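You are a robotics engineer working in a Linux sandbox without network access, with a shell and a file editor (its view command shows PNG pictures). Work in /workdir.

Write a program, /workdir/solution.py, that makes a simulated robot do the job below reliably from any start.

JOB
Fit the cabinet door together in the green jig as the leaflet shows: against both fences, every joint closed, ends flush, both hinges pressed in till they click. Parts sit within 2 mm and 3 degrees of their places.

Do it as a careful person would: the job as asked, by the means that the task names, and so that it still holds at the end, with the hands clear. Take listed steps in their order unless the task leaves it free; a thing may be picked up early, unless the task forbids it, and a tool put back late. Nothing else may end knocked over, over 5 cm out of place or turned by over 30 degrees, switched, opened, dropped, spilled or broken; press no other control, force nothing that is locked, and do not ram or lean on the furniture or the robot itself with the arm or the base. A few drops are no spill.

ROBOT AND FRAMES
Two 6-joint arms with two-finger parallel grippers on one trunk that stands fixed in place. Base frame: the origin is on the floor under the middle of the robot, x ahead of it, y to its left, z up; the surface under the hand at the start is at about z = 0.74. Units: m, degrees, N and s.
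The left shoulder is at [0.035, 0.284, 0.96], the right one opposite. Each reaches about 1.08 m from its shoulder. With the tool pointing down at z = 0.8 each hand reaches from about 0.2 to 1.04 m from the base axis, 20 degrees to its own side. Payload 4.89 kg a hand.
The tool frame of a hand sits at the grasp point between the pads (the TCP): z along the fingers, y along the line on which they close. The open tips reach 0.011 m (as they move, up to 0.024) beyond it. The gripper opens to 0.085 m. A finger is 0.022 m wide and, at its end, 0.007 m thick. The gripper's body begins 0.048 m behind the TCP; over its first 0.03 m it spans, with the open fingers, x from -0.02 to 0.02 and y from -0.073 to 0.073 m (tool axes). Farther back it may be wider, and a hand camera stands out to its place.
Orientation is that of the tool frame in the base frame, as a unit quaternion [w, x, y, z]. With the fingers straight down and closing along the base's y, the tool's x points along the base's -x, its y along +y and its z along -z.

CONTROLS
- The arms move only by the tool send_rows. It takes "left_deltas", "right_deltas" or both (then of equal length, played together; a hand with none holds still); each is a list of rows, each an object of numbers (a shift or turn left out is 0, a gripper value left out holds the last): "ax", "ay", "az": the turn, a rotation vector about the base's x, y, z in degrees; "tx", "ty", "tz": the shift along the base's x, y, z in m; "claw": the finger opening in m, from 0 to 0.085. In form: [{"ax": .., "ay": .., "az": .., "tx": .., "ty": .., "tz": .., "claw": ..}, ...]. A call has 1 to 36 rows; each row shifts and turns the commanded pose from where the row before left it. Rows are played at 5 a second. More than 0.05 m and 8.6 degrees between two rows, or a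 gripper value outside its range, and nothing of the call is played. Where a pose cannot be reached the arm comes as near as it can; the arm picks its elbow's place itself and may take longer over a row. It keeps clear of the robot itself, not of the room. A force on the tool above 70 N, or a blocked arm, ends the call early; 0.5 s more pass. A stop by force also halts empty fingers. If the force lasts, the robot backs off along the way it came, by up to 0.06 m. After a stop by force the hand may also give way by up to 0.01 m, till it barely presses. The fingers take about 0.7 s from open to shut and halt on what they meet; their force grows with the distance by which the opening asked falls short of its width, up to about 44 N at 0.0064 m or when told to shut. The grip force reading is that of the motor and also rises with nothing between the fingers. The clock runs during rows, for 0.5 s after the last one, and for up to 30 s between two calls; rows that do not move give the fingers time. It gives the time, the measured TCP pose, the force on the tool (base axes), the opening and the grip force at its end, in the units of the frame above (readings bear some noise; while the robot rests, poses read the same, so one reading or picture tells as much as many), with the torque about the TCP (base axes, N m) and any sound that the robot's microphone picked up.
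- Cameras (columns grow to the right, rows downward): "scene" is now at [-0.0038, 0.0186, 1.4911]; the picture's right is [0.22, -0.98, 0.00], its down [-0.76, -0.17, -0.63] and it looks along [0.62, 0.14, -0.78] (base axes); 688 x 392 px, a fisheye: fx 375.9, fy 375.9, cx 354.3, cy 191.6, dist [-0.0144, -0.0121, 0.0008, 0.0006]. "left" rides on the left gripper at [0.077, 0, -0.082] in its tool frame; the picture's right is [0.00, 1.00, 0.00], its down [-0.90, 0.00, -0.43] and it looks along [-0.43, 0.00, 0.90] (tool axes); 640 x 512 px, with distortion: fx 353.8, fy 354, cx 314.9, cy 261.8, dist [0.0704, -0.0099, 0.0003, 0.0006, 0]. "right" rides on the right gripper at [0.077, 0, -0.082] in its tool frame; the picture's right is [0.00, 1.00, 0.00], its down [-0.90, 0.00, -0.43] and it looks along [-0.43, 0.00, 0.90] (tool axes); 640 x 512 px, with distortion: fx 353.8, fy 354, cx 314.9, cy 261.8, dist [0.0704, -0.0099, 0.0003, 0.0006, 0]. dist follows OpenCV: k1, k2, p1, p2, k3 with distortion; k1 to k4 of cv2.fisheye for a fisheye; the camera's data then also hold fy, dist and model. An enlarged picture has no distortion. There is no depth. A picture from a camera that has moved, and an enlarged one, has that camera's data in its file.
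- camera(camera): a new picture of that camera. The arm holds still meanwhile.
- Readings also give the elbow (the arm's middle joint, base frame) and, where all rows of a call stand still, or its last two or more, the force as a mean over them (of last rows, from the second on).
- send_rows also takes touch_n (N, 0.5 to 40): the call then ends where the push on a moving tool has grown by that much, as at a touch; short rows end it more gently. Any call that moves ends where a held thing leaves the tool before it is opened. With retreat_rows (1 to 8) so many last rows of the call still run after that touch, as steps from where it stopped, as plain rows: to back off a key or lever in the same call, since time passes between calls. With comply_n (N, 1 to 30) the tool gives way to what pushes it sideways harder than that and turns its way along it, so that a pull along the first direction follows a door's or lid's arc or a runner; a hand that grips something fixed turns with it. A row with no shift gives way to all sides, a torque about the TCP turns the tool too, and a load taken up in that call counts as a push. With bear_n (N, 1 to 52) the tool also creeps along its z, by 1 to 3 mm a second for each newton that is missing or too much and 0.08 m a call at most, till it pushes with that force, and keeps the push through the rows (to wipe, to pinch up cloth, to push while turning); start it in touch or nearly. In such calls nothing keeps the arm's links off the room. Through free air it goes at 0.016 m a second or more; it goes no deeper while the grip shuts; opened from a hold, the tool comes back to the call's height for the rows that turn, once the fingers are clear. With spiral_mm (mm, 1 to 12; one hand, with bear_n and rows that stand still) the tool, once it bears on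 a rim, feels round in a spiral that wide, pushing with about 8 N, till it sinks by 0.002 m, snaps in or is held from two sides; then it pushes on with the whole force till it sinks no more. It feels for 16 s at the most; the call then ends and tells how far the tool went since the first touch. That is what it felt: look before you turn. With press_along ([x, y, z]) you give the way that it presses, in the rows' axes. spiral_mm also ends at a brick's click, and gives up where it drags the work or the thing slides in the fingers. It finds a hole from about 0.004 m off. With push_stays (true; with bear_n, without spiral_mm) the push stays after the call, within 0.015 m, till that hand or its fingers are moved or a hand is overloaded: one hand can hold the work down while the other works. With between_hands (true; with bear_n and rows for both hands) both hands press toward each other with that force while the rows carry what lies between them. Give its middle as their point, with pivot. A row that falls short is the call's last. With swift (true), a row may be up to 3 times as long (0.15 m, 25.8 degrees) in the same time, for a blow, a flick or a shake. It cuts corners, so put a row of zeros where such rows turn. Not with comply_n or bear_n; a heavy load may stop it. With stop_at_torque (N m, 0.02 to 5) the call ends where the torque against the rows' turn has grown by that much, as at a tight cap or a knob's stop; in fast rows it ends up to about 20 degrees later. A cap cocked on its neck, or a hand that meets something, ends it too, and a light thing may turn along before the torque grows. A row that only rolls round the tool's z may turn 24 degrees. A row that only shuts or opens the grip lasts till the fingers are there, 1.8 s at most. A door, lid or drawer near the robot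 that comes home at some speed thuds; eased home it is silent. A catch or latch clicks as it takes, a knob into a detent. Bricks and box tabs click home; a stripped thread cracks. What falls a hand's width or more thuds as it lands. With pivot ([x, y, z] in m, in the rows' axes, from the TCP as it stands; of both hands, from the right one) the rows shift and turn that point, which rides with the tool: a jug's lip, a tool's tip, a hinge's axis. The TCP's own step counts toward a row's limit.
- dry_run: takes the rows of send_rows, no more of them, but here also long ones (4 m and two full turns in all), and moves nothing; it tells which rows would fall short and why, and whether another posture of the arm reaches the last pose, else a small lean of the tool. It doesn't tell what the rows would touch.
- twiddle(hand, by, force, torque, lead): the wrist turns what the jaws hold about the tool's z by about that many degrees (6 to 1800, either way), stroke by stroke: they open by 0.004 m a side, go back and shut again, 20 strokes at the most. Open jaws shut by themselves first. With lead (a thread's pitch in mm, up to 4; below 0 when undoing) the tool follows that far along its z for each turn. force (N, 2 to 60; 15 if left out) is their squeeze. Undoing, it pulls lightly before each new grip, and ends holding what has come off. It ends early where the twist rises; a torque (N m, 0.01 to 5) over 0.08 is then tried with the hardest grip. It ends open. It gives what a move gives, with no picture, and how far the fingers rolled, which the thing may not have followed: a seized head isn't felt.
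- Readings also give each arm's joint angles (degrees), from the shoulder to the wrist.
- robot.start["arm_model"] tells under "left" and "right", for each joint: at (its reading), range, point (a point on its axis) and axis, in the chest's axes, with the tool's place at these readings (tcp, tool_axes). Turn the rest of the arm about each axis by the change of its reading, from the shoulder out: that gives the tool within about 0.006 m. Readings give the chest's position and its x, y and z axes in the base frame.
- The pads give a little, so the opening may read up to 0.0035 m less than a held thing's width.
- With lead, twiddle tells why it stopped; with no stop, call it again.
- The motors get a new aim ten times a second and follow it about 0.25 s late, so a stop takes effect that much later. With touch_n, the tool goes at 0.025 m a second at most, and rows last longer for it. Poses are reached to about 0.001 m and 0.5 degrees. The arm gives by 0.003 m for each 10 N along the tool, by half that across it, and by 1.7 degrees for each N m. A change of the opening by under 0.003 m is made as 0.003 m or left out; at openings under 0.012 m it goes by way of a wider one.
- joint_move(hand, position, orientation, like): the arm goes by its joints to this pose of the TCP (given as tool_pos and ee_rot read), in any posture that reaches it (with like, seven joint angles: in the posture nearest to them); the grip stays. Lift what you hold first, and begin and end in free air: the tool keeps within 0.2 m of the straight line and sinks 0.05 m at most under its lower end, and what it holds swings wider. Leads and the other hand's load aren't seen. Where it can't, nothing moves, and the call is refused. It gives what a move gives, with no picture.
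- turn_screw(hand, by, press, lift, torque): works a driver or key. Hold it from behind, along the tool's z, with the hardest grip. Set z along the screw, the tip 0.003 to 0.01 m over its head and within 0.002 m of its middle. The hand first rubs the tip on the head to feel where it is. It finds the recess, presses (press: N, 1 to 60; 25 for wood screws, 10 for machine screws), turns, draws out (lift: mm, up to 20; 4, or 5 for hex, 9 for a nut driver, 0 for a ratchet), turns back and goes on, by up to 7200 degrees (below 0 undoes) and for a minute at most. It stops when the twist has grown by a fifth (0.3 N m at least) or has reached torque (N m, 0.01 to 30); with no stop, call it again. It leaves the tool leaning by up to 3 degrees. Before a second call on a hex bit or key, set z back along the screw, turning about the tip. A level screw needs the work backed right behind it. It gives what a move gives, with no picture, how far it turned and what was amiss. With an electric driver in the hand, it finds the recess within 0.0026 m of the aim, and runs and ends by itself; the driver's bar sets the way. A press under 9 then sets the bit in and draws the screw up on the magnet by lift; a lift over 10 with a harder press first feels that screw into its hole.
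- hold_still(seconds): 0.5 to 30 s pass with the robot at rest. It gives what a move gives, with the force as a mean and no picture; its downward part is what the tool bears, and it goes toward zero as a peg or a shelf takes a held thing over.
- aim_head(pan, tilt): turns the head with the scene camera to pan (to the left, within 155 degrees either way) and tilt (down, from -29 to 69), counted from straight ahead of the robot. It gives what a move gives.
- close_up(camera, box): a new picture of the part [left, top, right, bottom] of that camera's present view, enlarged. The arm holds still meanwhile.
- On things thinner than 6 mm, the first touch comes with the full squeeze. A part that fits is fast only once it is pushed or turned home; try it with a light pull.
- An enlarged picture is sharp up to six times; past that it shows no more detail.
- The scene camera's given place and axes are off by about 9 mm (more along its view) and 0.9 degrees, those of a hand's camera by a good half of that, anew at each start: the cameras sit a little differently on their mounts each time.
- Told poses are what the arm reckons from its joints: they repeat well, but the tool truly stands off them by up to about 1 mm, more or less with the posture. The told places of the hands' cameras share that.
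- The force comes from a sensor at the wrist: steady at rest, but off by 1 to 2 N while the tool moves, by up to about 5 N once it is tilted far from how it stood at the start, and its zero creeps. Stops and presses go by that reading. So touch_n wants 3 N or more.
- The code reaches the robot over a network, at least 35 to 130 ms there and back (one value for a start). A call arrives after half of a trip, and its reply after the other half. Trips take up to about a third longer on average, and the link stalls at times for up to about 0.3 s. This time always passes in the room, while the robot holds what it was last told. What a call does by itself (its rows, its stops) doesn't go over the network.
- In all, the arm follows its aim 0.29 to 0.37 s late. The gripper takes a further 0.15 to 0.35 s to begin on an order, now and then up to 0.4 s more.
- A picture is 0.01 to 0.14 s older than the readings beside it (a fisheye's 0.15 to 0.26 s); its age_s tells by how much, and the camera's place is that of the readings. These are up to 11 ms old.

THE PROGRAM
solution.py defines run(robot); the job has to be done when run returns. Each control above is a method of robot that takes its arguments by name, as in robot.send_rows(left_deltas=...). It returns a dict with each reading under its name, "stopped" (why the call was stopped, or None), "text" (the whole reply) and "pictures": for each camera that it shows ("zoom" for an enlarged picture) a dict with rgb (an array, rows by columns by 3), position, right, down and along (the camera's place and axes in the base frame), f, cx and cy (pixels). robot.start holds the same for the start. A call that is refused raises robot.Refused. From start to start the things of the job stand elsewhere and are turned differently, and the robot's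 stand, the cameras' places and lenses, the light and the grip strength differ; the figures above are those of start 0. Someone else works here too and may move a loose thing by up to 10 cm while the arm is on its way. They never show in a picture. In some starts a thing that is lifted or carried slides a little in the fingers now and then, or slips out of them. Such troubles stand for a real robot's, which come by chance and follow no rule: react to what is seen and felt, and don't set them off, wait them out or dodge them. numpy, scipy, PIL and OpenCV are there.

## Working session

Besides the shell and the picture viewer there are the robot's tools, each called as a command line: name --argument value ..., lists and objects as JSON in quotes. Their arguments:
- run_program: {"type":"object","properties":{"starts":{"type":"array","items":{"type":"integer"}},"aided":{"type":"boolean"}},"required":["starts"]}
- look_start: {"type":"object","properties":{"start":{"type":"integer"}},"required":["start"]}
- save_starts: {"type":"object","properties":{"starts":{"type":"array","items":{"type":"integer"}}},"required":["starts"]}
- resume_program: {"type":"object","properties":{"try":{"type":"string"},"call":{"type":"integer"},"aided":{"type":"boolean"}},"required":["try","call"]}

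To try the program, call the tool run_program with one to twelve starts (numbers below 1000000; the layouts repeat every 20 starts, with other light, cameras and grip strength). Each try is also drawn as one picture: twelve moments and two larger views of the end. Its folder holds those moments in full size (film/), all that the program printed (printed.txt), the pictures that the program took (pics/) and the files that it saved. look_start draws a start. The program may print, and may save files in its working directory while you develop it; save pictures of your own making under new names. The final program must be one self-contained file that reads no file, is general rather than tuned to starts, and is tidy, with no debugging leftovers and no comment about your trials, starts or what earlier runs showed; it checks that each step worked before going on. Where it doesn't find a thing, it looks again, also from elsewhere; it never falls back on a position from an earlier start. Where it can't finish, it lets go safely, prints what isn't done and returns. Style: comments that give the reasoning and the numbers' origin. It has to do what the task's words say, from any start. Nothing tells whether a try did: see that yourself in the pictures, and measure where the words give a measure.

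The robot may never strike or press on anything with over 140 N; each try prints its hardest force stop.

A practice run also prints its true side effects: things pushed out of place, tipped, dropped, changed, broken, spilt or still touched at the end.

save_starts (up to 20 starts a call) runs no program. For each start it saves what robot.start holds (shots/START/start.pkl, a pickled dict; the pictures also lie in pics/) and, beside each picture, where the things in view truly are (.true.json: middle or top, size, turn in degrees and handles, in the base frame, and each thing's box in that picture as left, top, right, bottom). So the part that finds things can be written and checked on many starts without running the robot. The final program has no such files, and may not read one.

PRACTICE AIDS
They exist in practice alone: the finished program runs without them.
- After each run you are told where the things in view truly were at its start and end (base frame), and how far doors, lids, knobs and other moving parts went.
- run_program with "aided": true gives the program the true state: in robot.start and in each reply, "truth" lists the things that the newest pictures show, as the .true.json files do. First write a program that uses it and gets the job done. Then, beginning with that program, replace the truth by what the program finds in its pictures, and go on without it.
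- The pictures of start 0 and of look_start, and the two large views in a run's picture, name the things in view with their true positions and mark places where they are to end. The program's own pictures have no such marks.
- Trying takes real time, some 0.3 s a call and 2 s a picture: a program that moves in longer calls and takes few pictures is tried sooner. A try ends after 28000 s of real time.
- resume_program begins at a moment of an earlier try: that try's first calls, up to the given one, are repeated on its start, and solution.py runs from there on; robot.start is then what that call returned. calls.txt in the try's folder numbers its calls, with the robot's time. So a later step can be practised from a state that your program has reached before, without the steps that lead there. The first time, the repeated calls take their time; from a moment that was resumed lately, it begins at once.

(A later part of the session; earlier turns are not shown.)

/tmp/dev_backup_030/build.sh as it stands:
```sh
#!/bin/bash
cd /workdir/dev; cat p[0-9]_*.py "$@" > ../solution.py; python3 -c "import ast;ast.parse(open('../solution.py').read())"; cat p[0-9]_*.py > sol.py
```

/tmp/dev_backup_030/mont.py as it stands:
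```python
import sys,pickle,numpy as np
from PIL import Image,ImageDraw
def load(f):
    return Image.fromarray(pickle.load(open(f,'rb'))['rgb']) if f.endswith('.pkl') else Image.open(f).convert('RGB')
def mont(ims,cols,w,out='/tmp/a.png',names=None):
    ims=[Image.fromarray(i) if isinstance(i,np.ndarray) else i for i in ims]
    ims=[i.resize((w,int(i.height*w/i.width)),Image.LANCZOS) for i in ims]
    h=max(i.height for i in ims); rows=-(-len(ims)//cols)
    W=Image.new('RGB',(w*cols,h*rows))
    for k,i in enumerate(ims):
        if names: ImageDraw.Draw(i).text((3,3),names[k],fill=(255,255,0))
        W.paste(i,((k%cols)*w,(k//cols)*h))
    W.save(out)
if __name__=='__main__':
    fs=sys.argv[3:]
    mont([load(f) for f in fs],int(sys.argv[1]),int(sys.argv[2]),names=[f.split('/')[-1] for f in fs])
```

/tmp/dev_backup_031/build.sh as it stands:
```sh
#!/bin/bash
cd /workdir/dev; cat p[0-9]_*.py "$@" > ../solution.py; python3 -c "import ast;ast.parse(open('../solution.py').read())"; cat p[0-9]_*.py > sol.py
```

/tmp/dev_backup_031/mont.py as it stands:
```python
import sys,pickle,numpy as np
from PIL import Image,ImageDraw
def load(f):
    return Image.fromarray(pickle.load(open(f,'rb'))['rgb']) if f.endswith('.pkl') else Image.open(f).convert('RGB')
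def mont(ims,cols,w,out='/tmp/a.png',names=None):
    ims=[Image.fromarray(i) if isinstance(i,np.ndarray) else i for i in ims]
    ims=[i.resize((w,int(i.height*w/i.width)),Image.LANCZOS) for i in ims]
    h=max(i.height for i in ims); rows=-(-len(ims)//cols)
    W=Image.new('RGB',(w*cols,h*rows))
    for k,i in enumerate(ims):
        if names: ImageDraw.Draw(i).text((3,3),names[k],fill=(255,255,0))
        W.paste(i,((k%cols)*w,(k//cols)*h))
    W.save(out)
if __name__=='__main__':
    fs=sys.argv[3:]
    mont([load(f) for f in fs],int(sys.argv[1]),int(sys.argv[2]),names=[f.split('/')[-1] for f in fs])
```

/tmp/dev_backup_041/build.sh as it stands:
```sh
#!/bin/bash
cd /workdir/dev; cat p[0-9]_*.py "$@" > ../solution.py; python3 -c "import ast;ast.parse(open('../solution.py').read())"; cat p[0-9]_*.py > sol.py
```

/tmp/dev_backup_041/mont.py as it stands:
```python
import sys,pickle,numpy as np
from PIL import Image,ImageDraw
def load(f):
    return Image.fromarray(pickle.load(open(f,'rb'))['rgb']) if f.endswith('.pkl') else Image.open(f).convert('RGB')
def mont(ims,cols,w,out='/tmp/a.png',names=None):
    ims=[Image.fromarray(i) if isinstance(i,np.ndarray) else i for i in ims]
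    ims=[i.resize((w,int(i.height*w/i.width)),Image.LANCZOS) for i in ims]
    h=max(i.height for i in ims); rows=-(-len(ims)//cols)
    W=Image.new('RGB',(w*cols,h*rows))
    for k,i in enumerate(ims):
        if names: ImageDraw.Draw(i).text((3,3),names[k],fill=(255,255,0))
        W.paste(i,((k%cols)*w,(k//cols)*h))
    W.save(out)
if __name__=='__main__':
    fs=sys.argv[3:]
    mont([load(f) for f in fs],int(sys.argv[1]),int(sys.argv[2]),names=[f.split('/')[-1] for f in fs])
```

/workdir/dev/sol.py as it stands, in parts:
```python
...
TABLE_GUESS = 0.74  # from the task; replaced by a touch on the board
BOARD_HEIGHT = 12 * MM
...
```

View /tmp/a.png

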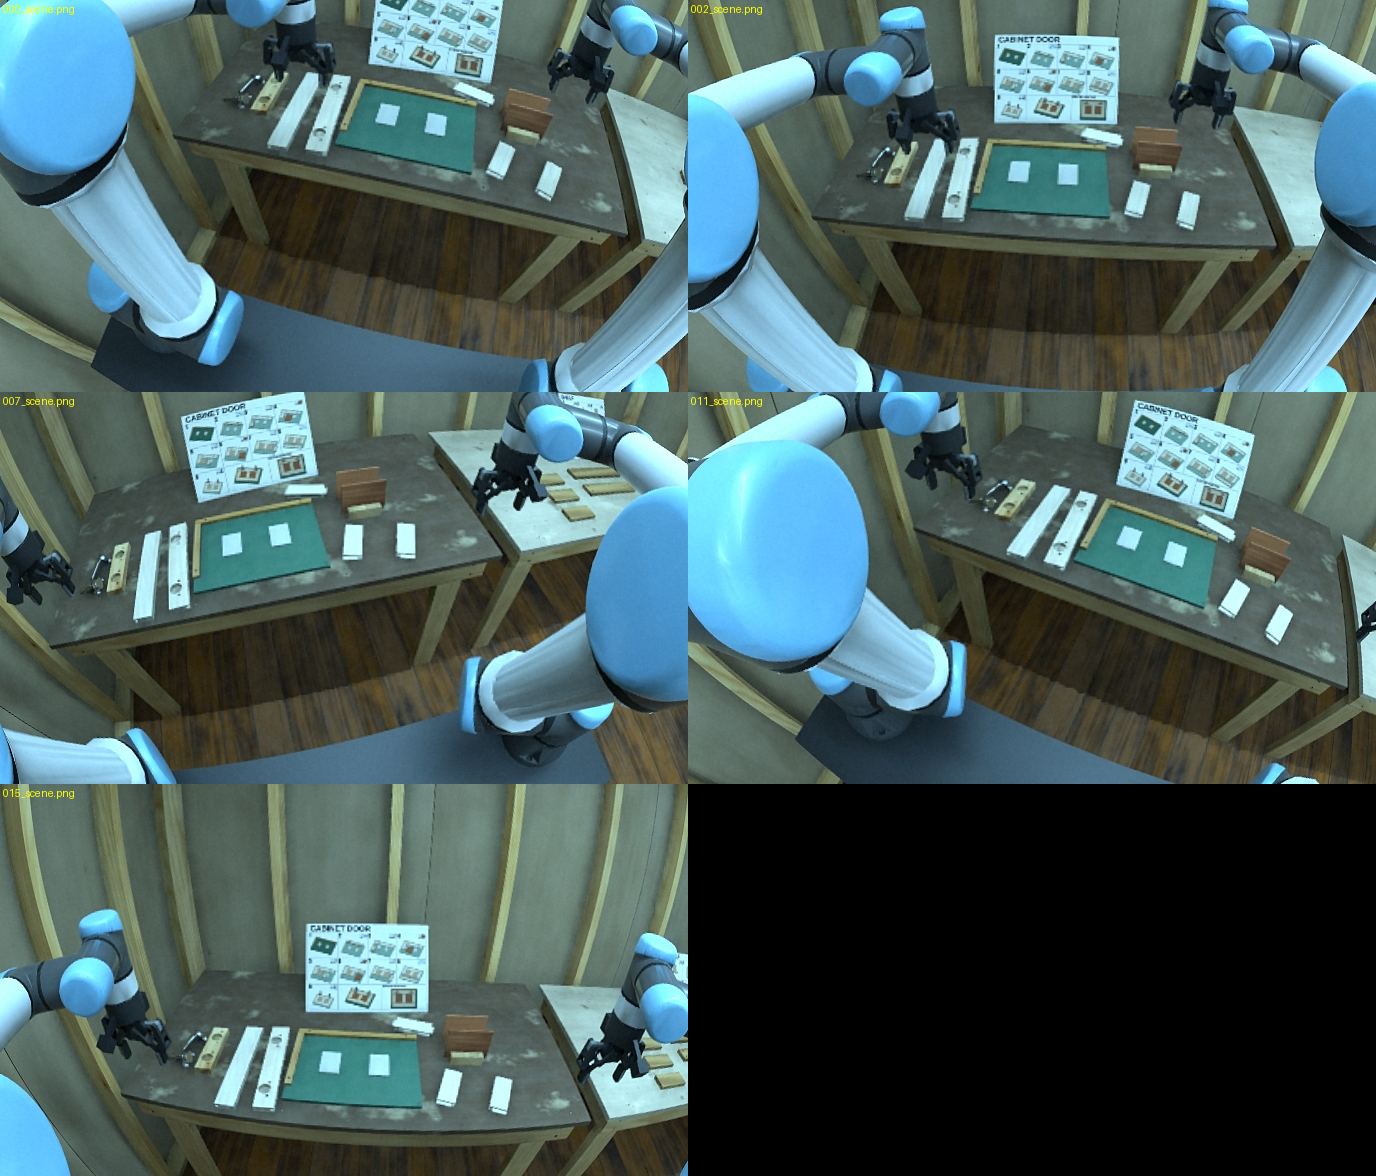

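View /workdir/runs/043_start49/film.png

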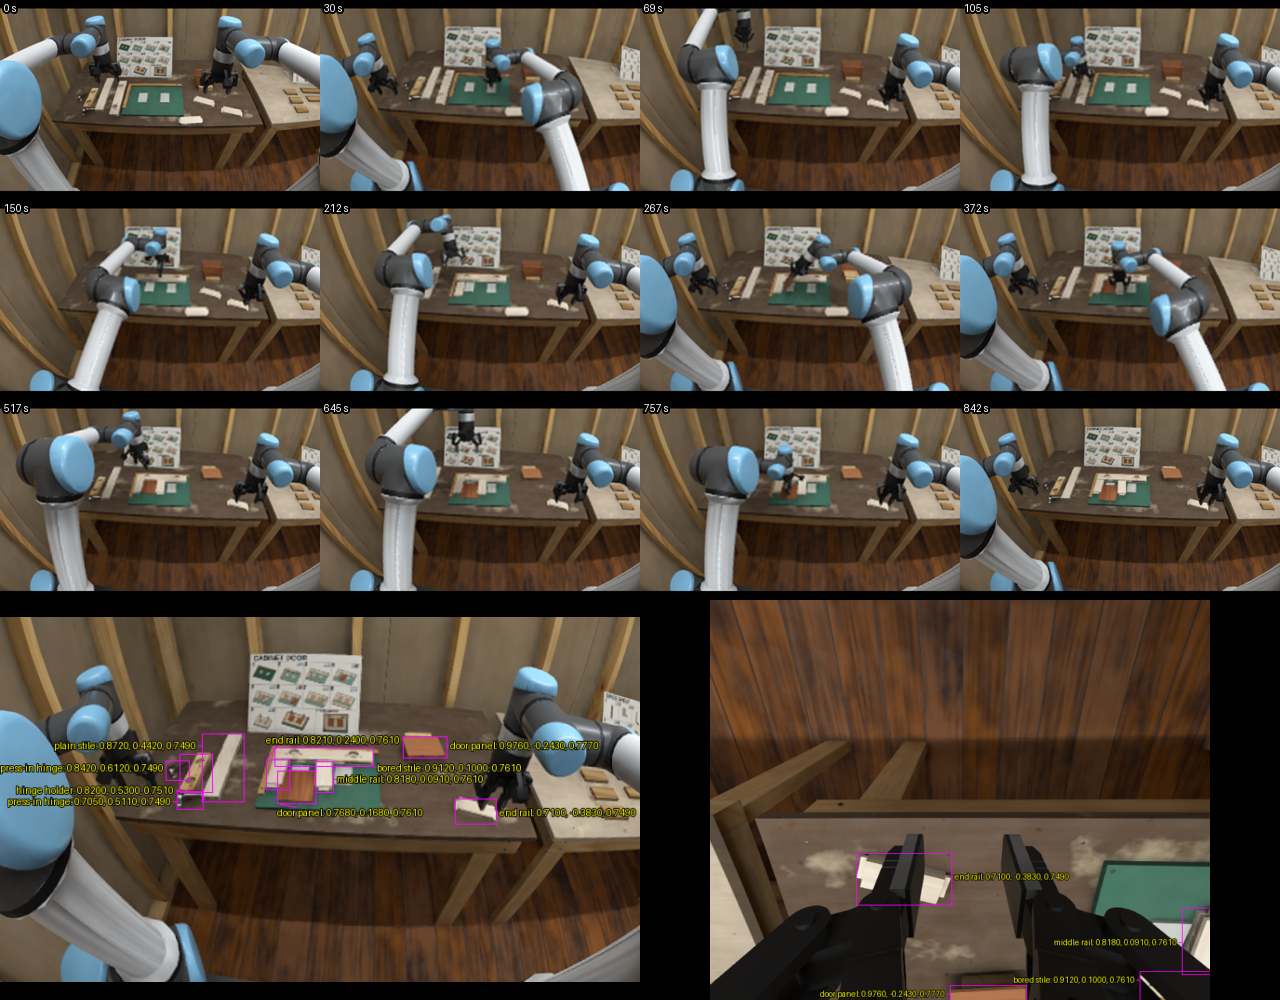

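```bash
cd /workdir/dev; python3 - <<'E'
import cv2,numpy as np
im=cv2.imread('../runs/043_start40/pics/002_scene.png')[...,::-1]
rgb=cv2.GaussianBlur(im.astype(np.float32),(0,0),1.5)+5
print('board',rgb[200,350],'table',rgb[225,470],rgb[140,420],'pad',rgb[172,331])
g=(rgb[...,1]>1.25*rgb[...,0])&(rgb[...,1]>.98*rgb[...,2])
cv2.imwrite('/tmp/b.png',g.astype(np.uint8)*255)
E
ls ../runs/043_start49 ../runs/043_start49/film; awk '$2>360 && $2<540' ../runs/043_start49/calls.txt | tr '\n' ';'; ls ../runs/043_start49/pics | grep png | tr '\n' ' '; ls ../shots | tr '\n' ' '
```

```text
board [ 62.048546 130.72678  129.26172 ] table [82.852264 96.39298  92.926216] [192.51463 241.72864 245.01273] pad [162.44435 225.86685 249.14209]
../runs/043_start49:
calls.txt
film
film.png
pics
printed.txt
solution.py

../runs/043_start49/film:
00_0s.png
01_30s.png
02_69s.png
03_105s.png
04_150s.png
05_212s.png
06_267s.png
07_372s.png
08_517s.png
09_645s.png
10_757s.png
11_842s.png
201 360.8 s send_rows;202 362.1 s send_rows;203 363.6 s send_rows;204 364.4 s send_rows;205 365.3 s send_rows;206 366.8 s send_rows;207 372.1 s send_rows;208 373.0 s send_rows;209 374.5 s send_rows;210 376.0 s send_rows;211 382.7 s send_rows;212 386.2 s send_rows;213 386.3 s close_up;214 389.9 s send_rows;215 391.4 s send_rows;216 393.3 s send_rows;217 394.2 s send_rows;218 395.1 s send_rows;219 396.0 s send_rows;220 397.1 s send_rows;221 398.0 s send_rows;222 399.3 s send_rows;223 400.8 s send_rows;224 404.1 s send_rows;225 405.8 s send_rows;226 405.9 s close_up;227 409.5 s send_rows;228 411.0 s send_rows;229 412.3 s send_rows;230 413.6 s send_rows;231 415.1 s send_rows;232 416.0 s send_rows;233 416.9 s send_rows;234 417.8 s send_rows;235 418.9 s send_rows;236 419.8 s send_rows;237 421.2 s send_rows;238 422.8 s send_rows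;239 426.1 s send_rows;240 427.6 s send_rows;241 427.7 s close_up;242 431.2 s send_rows;243 433.9 s send_rows;244 435.6 s send_rows;245 435.7 s camera;246 438.3 s send_rows;247 438.4 s close_up;248 441.6 s send_rows;249 441.7 s camera;250 444.1 s send_rows;251 445.4 s send_rows;252 446.9 s send_rows;253 448.6 s send_rows;254 450.7 s send_rows;255 452.2 s send_rows;256 454.2 s send_rows;257 455.9 s send_rows;258 457.4 s send_rows;259 458.9 s send_rows;260 460.4 s send_rows;261 463.7 s send_rows;262 466.0 s send_rows;263 466.1 s camera;264 469.1 s send_rows;265 469.2 s camera;266 472.6 s send_rows;267 476.1 s send_rows;268 476.2 s camera;269 480.0 s send_rows;270 482.5 s send_rows;271 482.6 s camera;272 484.6 s send_rows;273 484.6 s camera;274 487.8 s send_rows;275 490.6 s send_rows;276 490.8 s camera;277 492.9 s send_rows;278 493.0 s camera;279 495.9 s send_rows;280 498.4 s send_rows;281 498.5 s camera;282 500.6 s send_rows;283 500.7 s camera;284 503.6 s send_rows;285 506.2 s send_rows;286 506.2 s camera;287 508.4 s send_rows;288 508.6 s camera;289 512.2 s send_rows;290 512.3 s camera;291 514.6 s send_rows;292 514.7 s camera;293 517.5 s send_rows;294 517.6 s camera;295 524.2 s send_rows;296 525.6 s send_rows;297 526.9 s send_rows;298 529.2 s send_rows;299 530.1 s send_rows;300 532.6 s send_rows;301 534.1 s send_rows;302 538.1 s send_rows;303 539.6 s send_rows;304 539.7 s camera;000_left.png 000_right.png 000_scene.png 002_scene.png 006_right.png 008_right.png 011_right.png 013_right.png 015_right.png 018_right.png 021_right.png 023_right.png 031_left.png 034_left.png 036_left.png 039_left.png 041_left.png 044_left.png 046_left.png 048_left.png 056_left.png 059_left.png 061_left.png 074_left.png 077_left.png 079_left.png 081_left.png 084_left.png 099_left.png 117_left.png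 122_right.png 124_zoom.png 127_right.png 129_zoom.png 131_right.png 149_zoom.png 165_zoom.png 170_right.png 172_zoom.png 174_right.png 192_zoom.png 203_zoom.png 214_zoom.png 218_right.png 220_zoom.png 222_right.png 237_zoom.png 252_zoom.png 266_zoom.png 282_zoom.png 286_right.png 289_zoom.png 291_right.png 306_right.png 308_right.png 311_left.png 314_right.png 316_right.png 320_left.png 322_left.png 325_right.png 327_right.png 330_left.png 332_left.png 334_left.png 336_left.png 339_left.png 349_left.png 351_left.png 354_left.png 356_left.png 358_left.png 360_left.png 362_left.png 367_left.png 369_left.png 371_left.png 374_left.png 379_left.png 381_left.png 383_left.png 385_left.png 387_left.png 389_left.png 400_left.png 402_left.png 404_left.png 406_left.png 408_left.png 410_left.png 413_left.png 415_left.png 417_left.png 436_left.png 438_left.png 440_left.png 442_left.png 447_left.png 449_left.png 451_left.png 454_left.png 456_left.png 458_left.png 460_left.png 465_left.png 467_left.png 469_left.png 480_left.png 482_left.png 484_left.png 494_left.png 496_left.png 499_left.png 501_left.png 503_left.png 505_left.png 507_left.png 509_left.png 511_left.png 513_left.png 515_left.png 517_left.png 519_left.png 521_left.png 523_left.png 0 1 10 11 12 13 14 15 16 17 18 19 2 3 4 5 6 7 8 9 
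```

View /tmp/b.png

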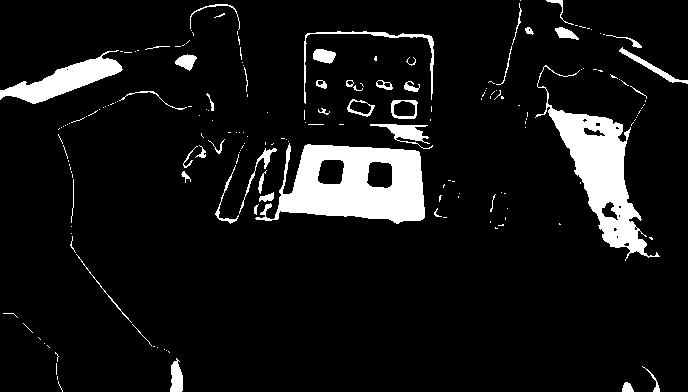

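```bash
cd /workdir/dev; cat > g2.py <<'E'
import cv2,numpy as np,json,glob
from sol import *
def pic(f):
    d=json.load(open(f[:-4]+'.json')); d['rgb']=cv2.imread(f)[...,::-1].copy(); return d
if __name__=='__main__':
  for f in sorted(glob.glob('../runs/043_start40/pics/*scene.png')):
    picture=pic(f); print(f,{k:v for k,v in picture.items() if k!='rgb'})
    rgb = cv2.GaussianBlur(picture["rgb"].astype(np.float32), (0, 0), 1.5) + 5
    green = (rgb[..., 1] > 1.25 * rgb[..., 0]) & (rgb[..., 1] > 0.98 * rgb[..., 2])
    labels, count = ndimage.label(ndimage.binary_opening(green, iterations=2))
    lens = np.array([[picture["f"], 0, picture["cx"]], [0, picture["fy"], picture["cy"]], [0, 0, 1]])
    eye, height = np.array(picture["position"]), TABLE_GUESS + BOARD_HEIGHT
    for label in range(1, count + 1):
        pixels = np.argwhere(labels == label)[:, None, ::-1].astype(float)
        rays = cv2.fisheye.undistortPoints(pixels.copy(), lens, np.array(picture["dist"], float))[:, 0]
        rays = np.c_[rays, np.ones(len(rays))] @ [picture["right"], picture["down"], picture["along"]]
        places = eye + rays * (height - eye[2]) / rays[:, 2:]
        if len(pixels)>1500: print(len(pixels),cv2.minAreaRect(places[:, :2].astype(np.float32)))
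E
python3 g2.py; P=../runs/043_start49/pics; python3 mont.py 3 520 $P/218_right.png $P/220_zoom.png $P/222_right.png $P/286_right.png $P/289_zoom.png $P/291_right.png $P/306_right.png $P/308_right.png $P/314_right.png
```

```text
../runs/043_start40/pics/000_scene.png {'position': [-0.0071, 0.0208, 1.4878], 'right': [0.2538, -0.9672, 0.0], 'down': [-0.774, -0.2031, -0.5997], 'along': [0.58, 0.1522, -0.8002], 'f': 375.9, 'cx': 354.3, 'cy': 191.6, 'fy': 375.9, 'dist': [-0.0144, -0.0121, 0.0008, 0.0006], 'model': 'fisheye', 'age_s': 0.189}
7992 ((0.7958694100379944, 0.06574876606464386), (0.40110984444618225, 0.312993586063385), 88.67642211914062)
6727 ((0.9333325028419495, -0.8809651136398315), (0.4059666693210602, 0.7401949167251587), 85.25872039794922)
../runs/043_start40/pics/002_scene.png {'position': [0.0042, 0.0065, 1.5001], 'right': [0.0715, -0.9974, 0.0], 'down': [-0.7047, -0.0505, -0.7078], 'along': [0.7059, 0.0506, -0.7065], 'f': 375.9, 'cx': 354.3, 'cy': 191.6, 'fy': 375.9, 'dist': [-0.0144, -0.0121, 0.0008, 0.0006], 'model': 'fisheye', 'age_s': 0.198}
2364 ((1.597879409790039, 2.1808485984802246), (0.5062699913978577, 1.443382978439331), 11.171326637268066)
6078 ((0.972469687461853, -0.8016308546066284), (0.3833784759044647, 0.7992578744888306), 69.41424560546875)
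8042 ((0.8037988543510437, 0.06499674916267395), (0.4047383666038513, 0.31334298849105835), 88.33016967773438)
../runs/043_start40/pics/007_scene.png {'position': [-0.0037, -0.022, 1.4923], 'right': [-0.2589, -0.9659, 0.0], 'down': [-0.7402, 0.1984, -0.6425], 'along': [0.6206, -0.1663, -0.7663], 'f': 375.9, 'cx': 354.3, 'cy': 191.6, 'fy': 375.9, 'dist': [-0.0144, -0.0121, 0.0008, 0.0006], 'model': 'fisheye', 'age_s': 0.191}
1549 ((1.1571508646011353, -0.896952748298645), (0.34804007411003113, 0.37767934799194336), 4.338679313659668)
3023 ((0.7416783571243286, -1.0863653421401978), (0.27569934725761414, 0.7501707673072815), 21.642539978027344)
8300 ((0.8010275363922119, 0.08723758161067963), (0.4650937616825104, 0.3263809084892273), 89.89729309082031)
../runs/043_start40/pics/011_scene.png {'position': [-0.0088, 0.0361, 1.4923], 'right': [0.4234, -0.9059, 0.0], 'down': [-0.6942, -0.3245, -0.6425], 'along': [0.582, 0.272, -0.7663], 'f': 375.9, 'cx': 354.3, 'cy': 191.6, 'fy': 375.9, 'dist': [-0.0144, -0.0121, 0.0008, 0.0006], 'model': 'fisheye', 'age_s': 0.194}
2105 ((0.978639543056488, 2.5425453186035156), (0.6755218505859375, 1.0712592601776123), 62.40743637084961)
8210 ((0.7817821502685547, 0.08615328371524811), (0.33197924494743347, 0.42712271213531494), 0.271514356136322)
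../runs/043_start40/pics/015_scene.png {'position': [0.0152, 0.0073, 1.5252], 'right': [0.0713, -0.9975, 0.0], 'down': [-0.4991, -0.0357, -0.8658], 'along': [0.8636, 0.0618, -0.5003], 'f': 375.9, 'cx': 354.3, 'cy': 191.6, 'fy': 375.9, 'dist': [-0.0144, -0.0121, 0.0008, 0.0006], 'model': 'fisheye', 'age_s': 0.199}
2346 ((1.1018304824829102, -0.9023141264915466), (0.43656960129737854, 0.4296793043613434), 88.86143493652344)
9152 ((0.7942741513252258, 0.09960445761680603), (0.3297925293445587, 0.46809178590774536), 0.421352356672287)
2807 ((0.7010475397109985, -0.8928421139717102), (0.2412813901901245, 0.4224402606487274), 0.44212961196899414)
```

View /tmp/a.png

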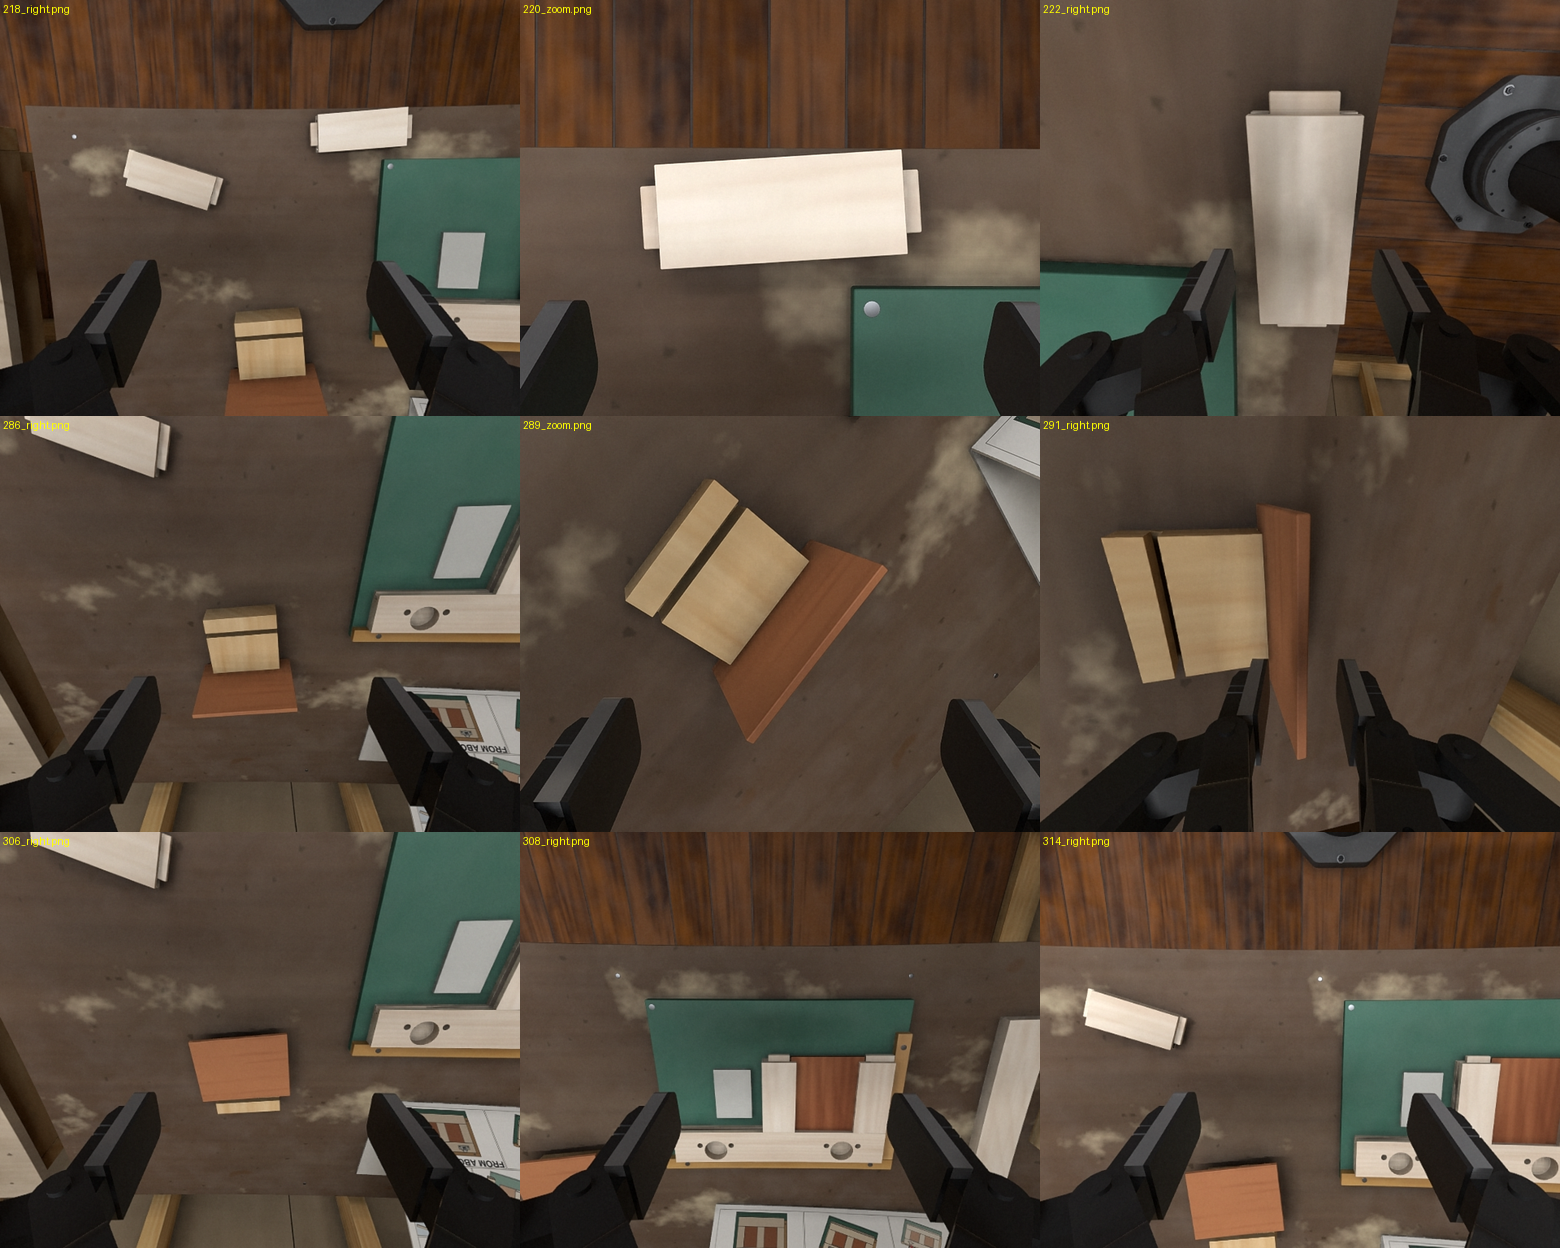

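```bash
cd /workdir/dev; cat > d_probe.py <<'E'
np.set_printoptions(precision=2,suppress=True,linewidth=170)
def LOG(*a): print(*a)
def run(robot):
    def show(r):
        print(np.array(r['right_tool_pos'])*1e3,r['right_contact_force'],r['right_ft_torque'],r['right_grip_width'],r['stopped'])
    def truth():
        for cam in ('right','scene'):
            r=robot.camera(camera=cam)
            print([(t['name'],t['centre'],t['yaw'],t['tilt'],t['foot_top_z']) for t in r['truth'] if 'panel' in t['name'] and t['centre'][1]<0])
    show(robot.start); print(robot.start['right_ee_rot'],robot.start['right_joint angles']); truth()
    for k in range(8): show(robot.send_rows(right_deltas=[{'tz':-.003},{},{}]))
    truth()
E
./build.sh d_probe.py; P=../runs/043_start49/pics; python3 mont.py 4 400 $P/311_left.png $P/320_left.png $P/322_left.png $P/330_left.png $P/332_left.png $P/334_left.png $P/336_left.png $P/339_left.png $P/349_left.png $P/351_left.png $P/354_left.png $P/362_left.png
```

```text
(no output)
```

resume_program --try "043_start49" --call 255 --aided true

```text
start 49: the program ran to its end; ended at 463 s after 12 calls; force stops 0; side effects: door panel is still touched; picture: runs/044_start49/film.png
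truly, at the start (base frame, m): bored stile middle [0.837, 0.333, 0.749], turned 1.0 degrees; plain stile middle [0.872, 0.442, 0.749], turned 1.0 degrees; end rail middle [0.799, -0.219, 0.749], turned -21.0 degrees; middle rail middle [0.641, -0.121, 0.749], turned 4.0 degrees; end rail middle [0.71, -0.383, 0.749], turned -17.0 degrees; door panel middle [0.94, -0.244, 0.801], turned 0.0 degrees; door panel middle [1.009, -0.238, 0.801], turned 0.0 degrees; press-in hinge middle [0.705, 0.511, 0.749], turned 23.0 degrees; press-in hinge middle [0.842, 0.612, 0.749], turned 62.0 degrees; hinge holder middle [0.82, 0.53, 0.751], turned 0.0 degrees
truly, at the end (base frame, m): bored stile middle [0.912, 0.1, 0.761], turned -90.0 degrees; plain stile middle [0.872, 0.442, 0.749], turned 1.0 degrees; end rail middle [0.825, 0.24, 0.761], turned -90.0 degrees; middle rail middle [0.825, 0.1, 0.761], turned 90.0 degrees; door panel middle [0.827, 0.171, 0.761], turned -90.0 degrees; door panel middle [1.035, -0.236, 0.825], turned -175.0 degrees; press-in hinge middle [0.705, 0.511, 0.749], turned 23.0 degrees; press-in hinge middle [0.842, 0.612, 0.749], turned 62.0 degrees; panel holder middle [1.001, -0.239, 0.757], turned -85.0 degrees; hinge holder middle [0.82, 0.53, 0.751], turned 0.0 degrees
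[1019.6 -236.3  890.9] [-1.5, -0.1, -1.0] [0.05, -0.19, 0.0] 0.0061 None
[0.096, 0.67, 0.728, 0.106] [2.8, 76.4, 0.0, 8.5, 101.3, 89.4, 88.1]
[('door panel', [1.036, -0.236, 0.837], -175.0, 106, [0.785, 0.889]), ('panel holder', [1.002, -0.239, 0.757], -85.0, 0, [0.74, 0.774])]
[('door panel', [1.036, -0.236, 0.837], -175.0, 106, [0.785, 0.889]), ('panel holder', [1.002, -0.239, 0.757], -85.0, 0, [0.74, 0.774])]
[1019.9 -236.5  887.3] [-0.7, -0.1, -0.5] [0.04, -0.08, -0.01] 0.0061 None
[1019.7 -236.6  884.9] [-0.8, -0.3, -0.1] [0.09, -0.09, 0.03] 0.0061 None
[1019.6 -236.4  881.9] [-1.3, 0.0, -0.2] [0.04, -0.16, 0.03] 0.0061 None
[1019.6 -236.5  879.3] [-1.3, 0.1, 0.3] [0.05, -0.14, 0.02] 0.0061 None
[1019.5 -236.5  879.2] [-2.1, -0.2, 4.6] [0.08, -0.12, 0.02] 0.0061 None
[1019.5 -236.5  879. ] [-3.0, 0.1, 7.9] [0.06, -0.12, 0.05] 0.0061 None
[1020.3 -236.4  877.1] [-2.8, 1.3, 8.3] [0.02, -0.21, 0.04] 0.0061 None
[1020.2 -236.1  875. ] [-2.1, -0.7, 10.5] [0.18, -0.21, -0.01] 0.0061 None
[('door panel', [1.036, -0.236, 0.825], -175.0, 107, [0.774, 0.877]), ('panel holder', [1.001, -0.239, 0.757], -85.0, 0, [0.74, 0.774])]
[('door panel', [1.035, -0.236, 0.825], -175.0, 107, [0.774, 0.877]), ('panel holder', [1.001, -0.239, 0.757], -85.0, 0, [0.74, 0.774])]
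```

View /tmp/a.png

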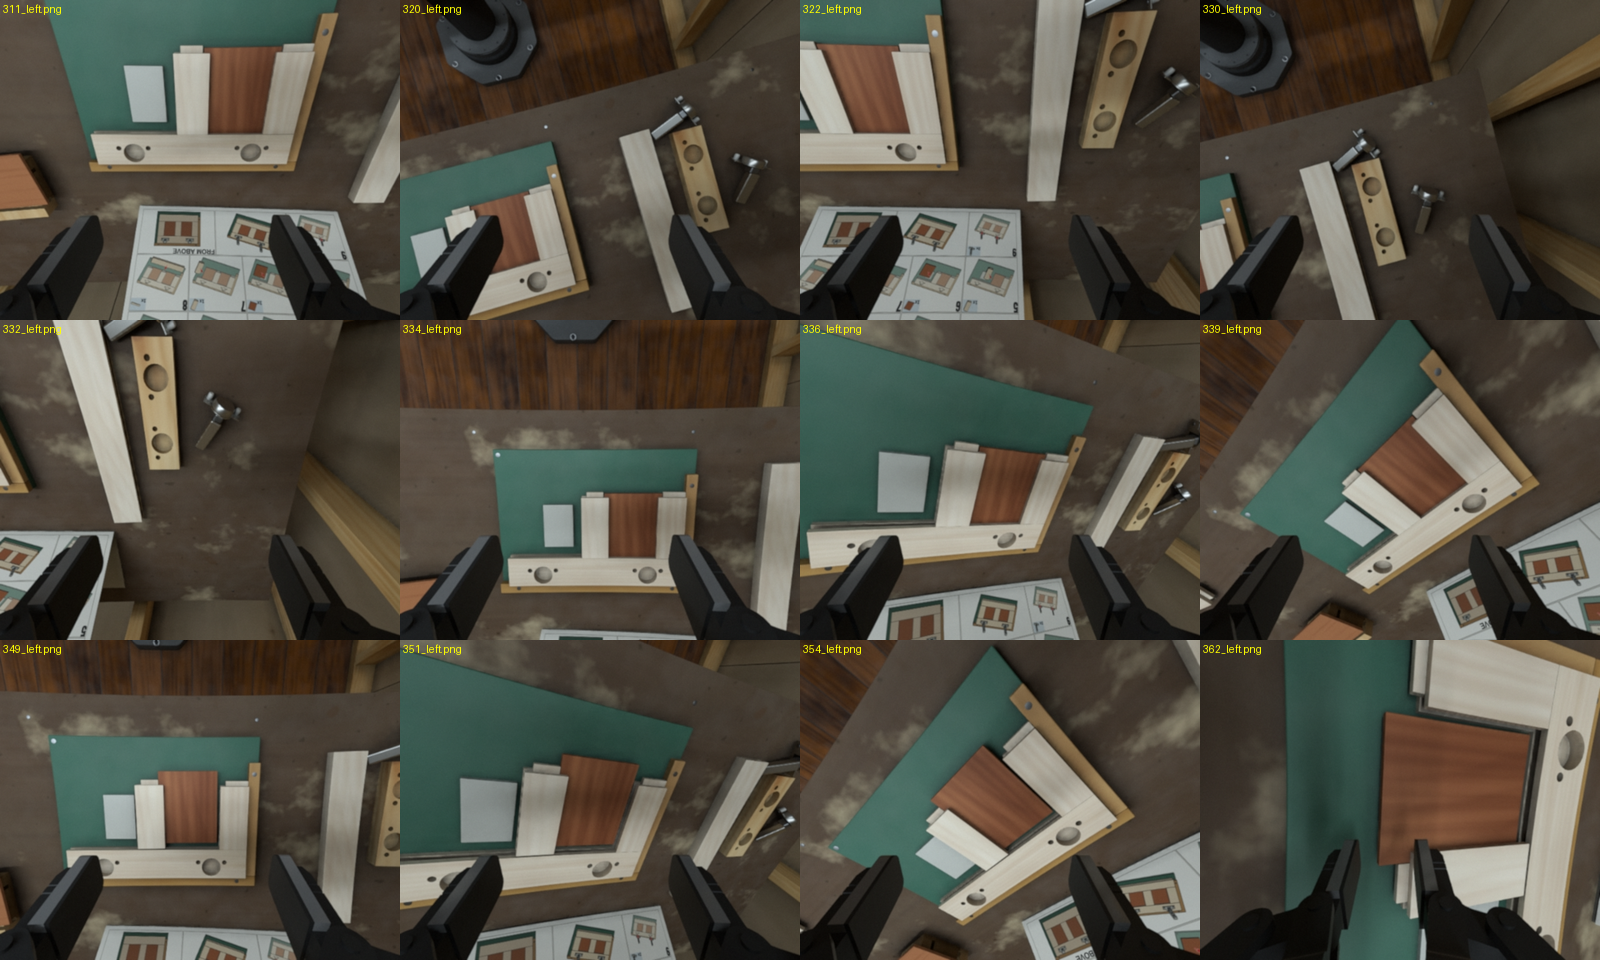

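save_starts --starts '[1000,1001,1002,1003,1004,1005,1006,1007,1008,1009,1010,1011,1012,1013,1014,1015,1016,1017,1018,1019]'

```text
shots/1000: start.pkl, pics/000_scene.true.json, pics/000_right.true.json, pics/000_left.true.json
shots/1001: start.pkl, pics/000_scene.true.json, pics/000_right.true.json, pics/000_left.true.json
shots/1002: start.pkl, pics/000_scene.true.json, pics/000_right.true.json, pics/000_left.true.json
shots/1003: start.pkl, pics/000_scene.true.json, pics/000_right.true.json, pics/000_left.true.json
shots/1004: start.pkl, pics/000_scene.true.json, pics/000_right.true.json, pics/000_left.true.json
shots/1005: start.pkl, pics/000_scene.true.json, pics/000_right.true.json, pics/000_left.true.json
shots/1006: start.pkl, pics/000_scene.true.json, pics/000_right.true.json, pics/000_left.true.json
shots/1007: start.pkl, pics/000_scene.true.json, pics/000_right.true.json, pics/000_left.true.json
shots/1008: start.pkl, pics/000_scene.true.json, pics/000_right.true.json, pics/000_left.true.json
shots/1009: start.pkl, pics/000_scene.true.json, pics/000_right.true.json, pics/000_left.true.json
shots/1010: start.pkl, pics/000_scene.true.json, pics/000_right.true.json, pics/000_left.true.json
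shots/1011: start.pkl, pics/000_scene.true.json, pics/000_right.true.json, pics/000_left.true.json
shots/1012: start.pkl, pics/000_scene.true.json, pics/000_right.true.json, pics/000_left.true.json
shots/1013: start.pkl, pics/000_scene.true.json, pics/000_right.true.json, pics/000_left.true.json
shots/1014: start.pkl, pics/000_scene.true.json, pics/000_right.true.json, pics/000_left.true.json
shots/1015: start.pkl, pics/000_scene.true.json, pics/000_right.true.json, pics/000_left.true.json
shots/1016: start.pkl, pics/000_scene.true.json, pics/000_right.true.json, pics/000_left.true.json
shots/1017: start.pkl, pics/000_scene.true.json, pics/000_right.true.json, pics/000_left.true.json
shots/1018: start.pkl, pics/000_scene.true.json, pics/000_right.true.json, pics/000_left.true.json
shots/1019: start.pkl, pics/000_scene.true.json, pics/000_right.true.json, pics/000_left.true.json
```

```bash
cd /workdir/dev; cat > d_probe.py <<'E'
np.set_printoptions(precision=2,suppress=True,linewidth=170)
def LOG(*a): print(*a)
def run(robot):
    def show(r):
        t=robot.camera(camera='right')['truth']
        print(np.array(r['right_tool_pos'])*1e3,r['right_contact_force'],r['right_ft_torque'],r['right_grip_width'],r['stopped'],[(t['centre'],t['tilt']) for t in t if 'panel' in t['name'] and t['centre'][1]<0])
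    show(robot.start)
    for c in (.016,.012,0): show(robot.send_rows(right_deltas=[{'claw':c},{}]))
    for k in range(6): show(robot.send_rows(right_deltas=[{'tz':.006},{},{}]))
E
./build.sh d_probe.py; cat > g3.py <<'E'
import cv2,numpy as np,json,glob,pickle
from sol import *
np.set_printoptions(precision=2,suppress=True,linewidth=170)
for d in sorted(glob.glob('../shots/*'),key=lambda s:int(s.split('/')[-1])):
    s=pickle.load(open(d+'/start.pkl','rb')); out=[]
    for cam in ('scene','left','right'):
        m=np.median(s['pictures'][cam]['rgb'].reshape(-1,3),axis=0); out.append(np.r_[m[0]/m[1],m[2]/m[1]])
    print(d.split('/')[-1],*out)
E
cat build.sh; grep -h "roll\|plan" ../runs/040_start*/log.txt | head -5; grep -n "LOG" p6_panel.py
```

```text
#!/bin/bash
cd /workdir/dev; cat p[0-9]_*.py "$@" > ../solution.py; python3 -c "import ast;ast.parse(open('../solution.py').read())"; cat p[0-9]_*.py > sol.py
[47 71s]   plan 0 False
[87 136s]   plan 0 False
[124 202s]   plan 0 0.106 0 0 0
[156 263s]   plan 0 False
[191 323s]   plan 0 0.106 0 0 0
15:        LOG('  rack', round(mark, 2), np.array([m for m, p in found]))
79:            LOG('  on pad', round(mark, 2))
117:        LOG('  fallen rough', round(mark, 2), pose is not None and pose[:3, 3])
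122:        LOG('  fallen', round(mark, 2))
153:                    LOG('  plan', round(lean_of(tool)), length, along, lean, yaw)
171:        LOG('  last look', round(mark, 2))
178:        LOG('  took', arm.opening, arm.force)
193:        LOG('  carry', level - bench.table(arm))
195:        LOG(arm.view() and TRUE(arm.pose @ inv(tool) @ pose, 'door panel', (0, 0, .003)))
197:        LOG('  down', (arm.pose - leaning)[:3, 3] * 1e3, arm.opening, arm.force)
312:                LOG('  pinch', goal[:3, 3], round(yaw_of(goal)), self.yaws, round(level, 3))
334:                LOG('  pinch down', (arm.pose - tool)[:3, 3] * 1e3)
339:            LOG('  squeezed', gap, [arm.force for arm in self.arms])
341:            LOG('  carried', [arm.force for arm in self.arms])
```

resume_program --try "043_start49" --call 252 --aided true

```text
start 49: the program ran to its end; ended at 461 s after 19 calls; force stops 0; side effects: door panel is still touched; picture: runs/046_start49/film.png
truly, at the start (base frame, m): bored stile middle [0.837, 0.333, 0.749], turned 1.0 degrees; plain stile middle [0.872, 0.442, 0.749], turned 1.0 degrees; end rail middle [0.799, -0.219, 0.749], turned -21.0 degrees; middle rail middle [0.641, -0.121, 0.749], turned 4.0 degrees; end rail middle [0.71, -0.383, 0.749], turned -17.0 degrees; door panel middle [0.94, -0.244, 0.801], turned 0.0 degrees; door panel middle [1.009, -0.238, 0.801], turned 0.0 degrees; press-in hinge middle [0.705, 0.511, 0.749], turned 23.0 degrees; press-in hinge middle [0.842, 0.612, 0.749], turned 62.0 degrees; hinge holder middle [0.82, 0.53, 0.751], turned 0.0 degrees
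truly, at the end (base frame, m): bored stile middle [0.912, 0.1, 0.761], turned -90.0 degrees; plain stile middle [0.872, 0.442, 0.749], turned 1.0 degrees; end rail middle [0.825, 0.24, 0.761], turned -90.0 degrees; middle rail middle [0.825, 0.1, 0.761], turned 90.0 degrees; end rail middle [0.71, -0.383, 0.749], turned -17.0 degrees; door panel middle [0.827, 0.171, 0.761], turned -90.0 degrees; door panel middle [1.025, -0.238, 0.838], turned -175.0 degrees; press-in hinge middle [0.705, 0.511, 0.749], turned 23.0 degrees; press-in hinge middle [0.842, 0.612, 0.749], turned 62.0 degrees; panel holder middle [1.002, -0.24, 0.757], turned -85.0 degrees; hinge holder middle [0.82, 0.53, 0.751], turned 0.0 degrees
[1007.8 -237.   856. ] [-0.7, 0.3, -0.2] [0.0, -0.13, 0.0] 0.0301 None [([1.009, -0.238, 0.801], 90), ([0.974, -0.241, 0.757], 0)]
[1007.8 -237.1  856. ] [-0.8, 0.1, -0.4] [0.03, -0.14, 0.01] 0.016 None [([1.009, -0.238, 0.801], 90), ([0.974, -0.241, 0.757], 0)]
[1007.8 -237.1  856. ] [-0.6, 0.2, 0.1] [0.03, -0.1, 0.01] 0.012 None [([1.011, -0.238, 0.801], 88), ([0.974, -0.241, 0.757], 0)]
[1006.2 -237.3  858. ] [-2.2, -0.2, 5.0] [0.05, 0.6, 0.01] 0.0091 None [([1.013, -0.238, 0.803], 94), ([0.981, -0.241, 0.758], 1)]
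[1006.3 -237.4  863.7] [-3.0, 0.2, 3.8] [-0.05, 0.56, 0.0] 0.008 None [([1.016, -0.238, 0.808], 98), ([0.986, -0.24, 0.762], 5)]
[1005.8 -237.6  869.9] [-2.3, 0.0, 3.3] [0.0, 0.61, 0.01] 0.0067 None [([1.019, -0.238, 0.815], 102), ([0.994, -0.24, 0.767], 9)]
[1009.2 -237.4  874.7] [-1.4, 0.0, -0.7] [0.02, -0.07, -0.02] 0.0061 None [([1.024, -0.238, 0.821], 106), ([1.002, -0.239, 0.77], 13)]
[1009.  -237.5  879.9] [-0.8, -0.1, -1.8] [0.06, -0.12, 0.02] 0.0061 None [([1.024, -0.238, 0.826], 106), ([1.004, -0.239, 0.769], 12)]
[1008.8 -237.5  885.7] [-1.1, 0.0, -0.8] [0.04, -0.16, 0.02] 0.0061 None [([1.024, -0.238, 0.832], 106), ([1.002, -0.24, 0.757], 0)]
[1008.9 -237.7  891.8] [-1.0, -0.2, -0.7] [0.07, -0.12, 0.0] 0.0061 None [([1.025, -0.238, 0.838], 106), ([1.002, -0.24, 0.757], 0)]
```

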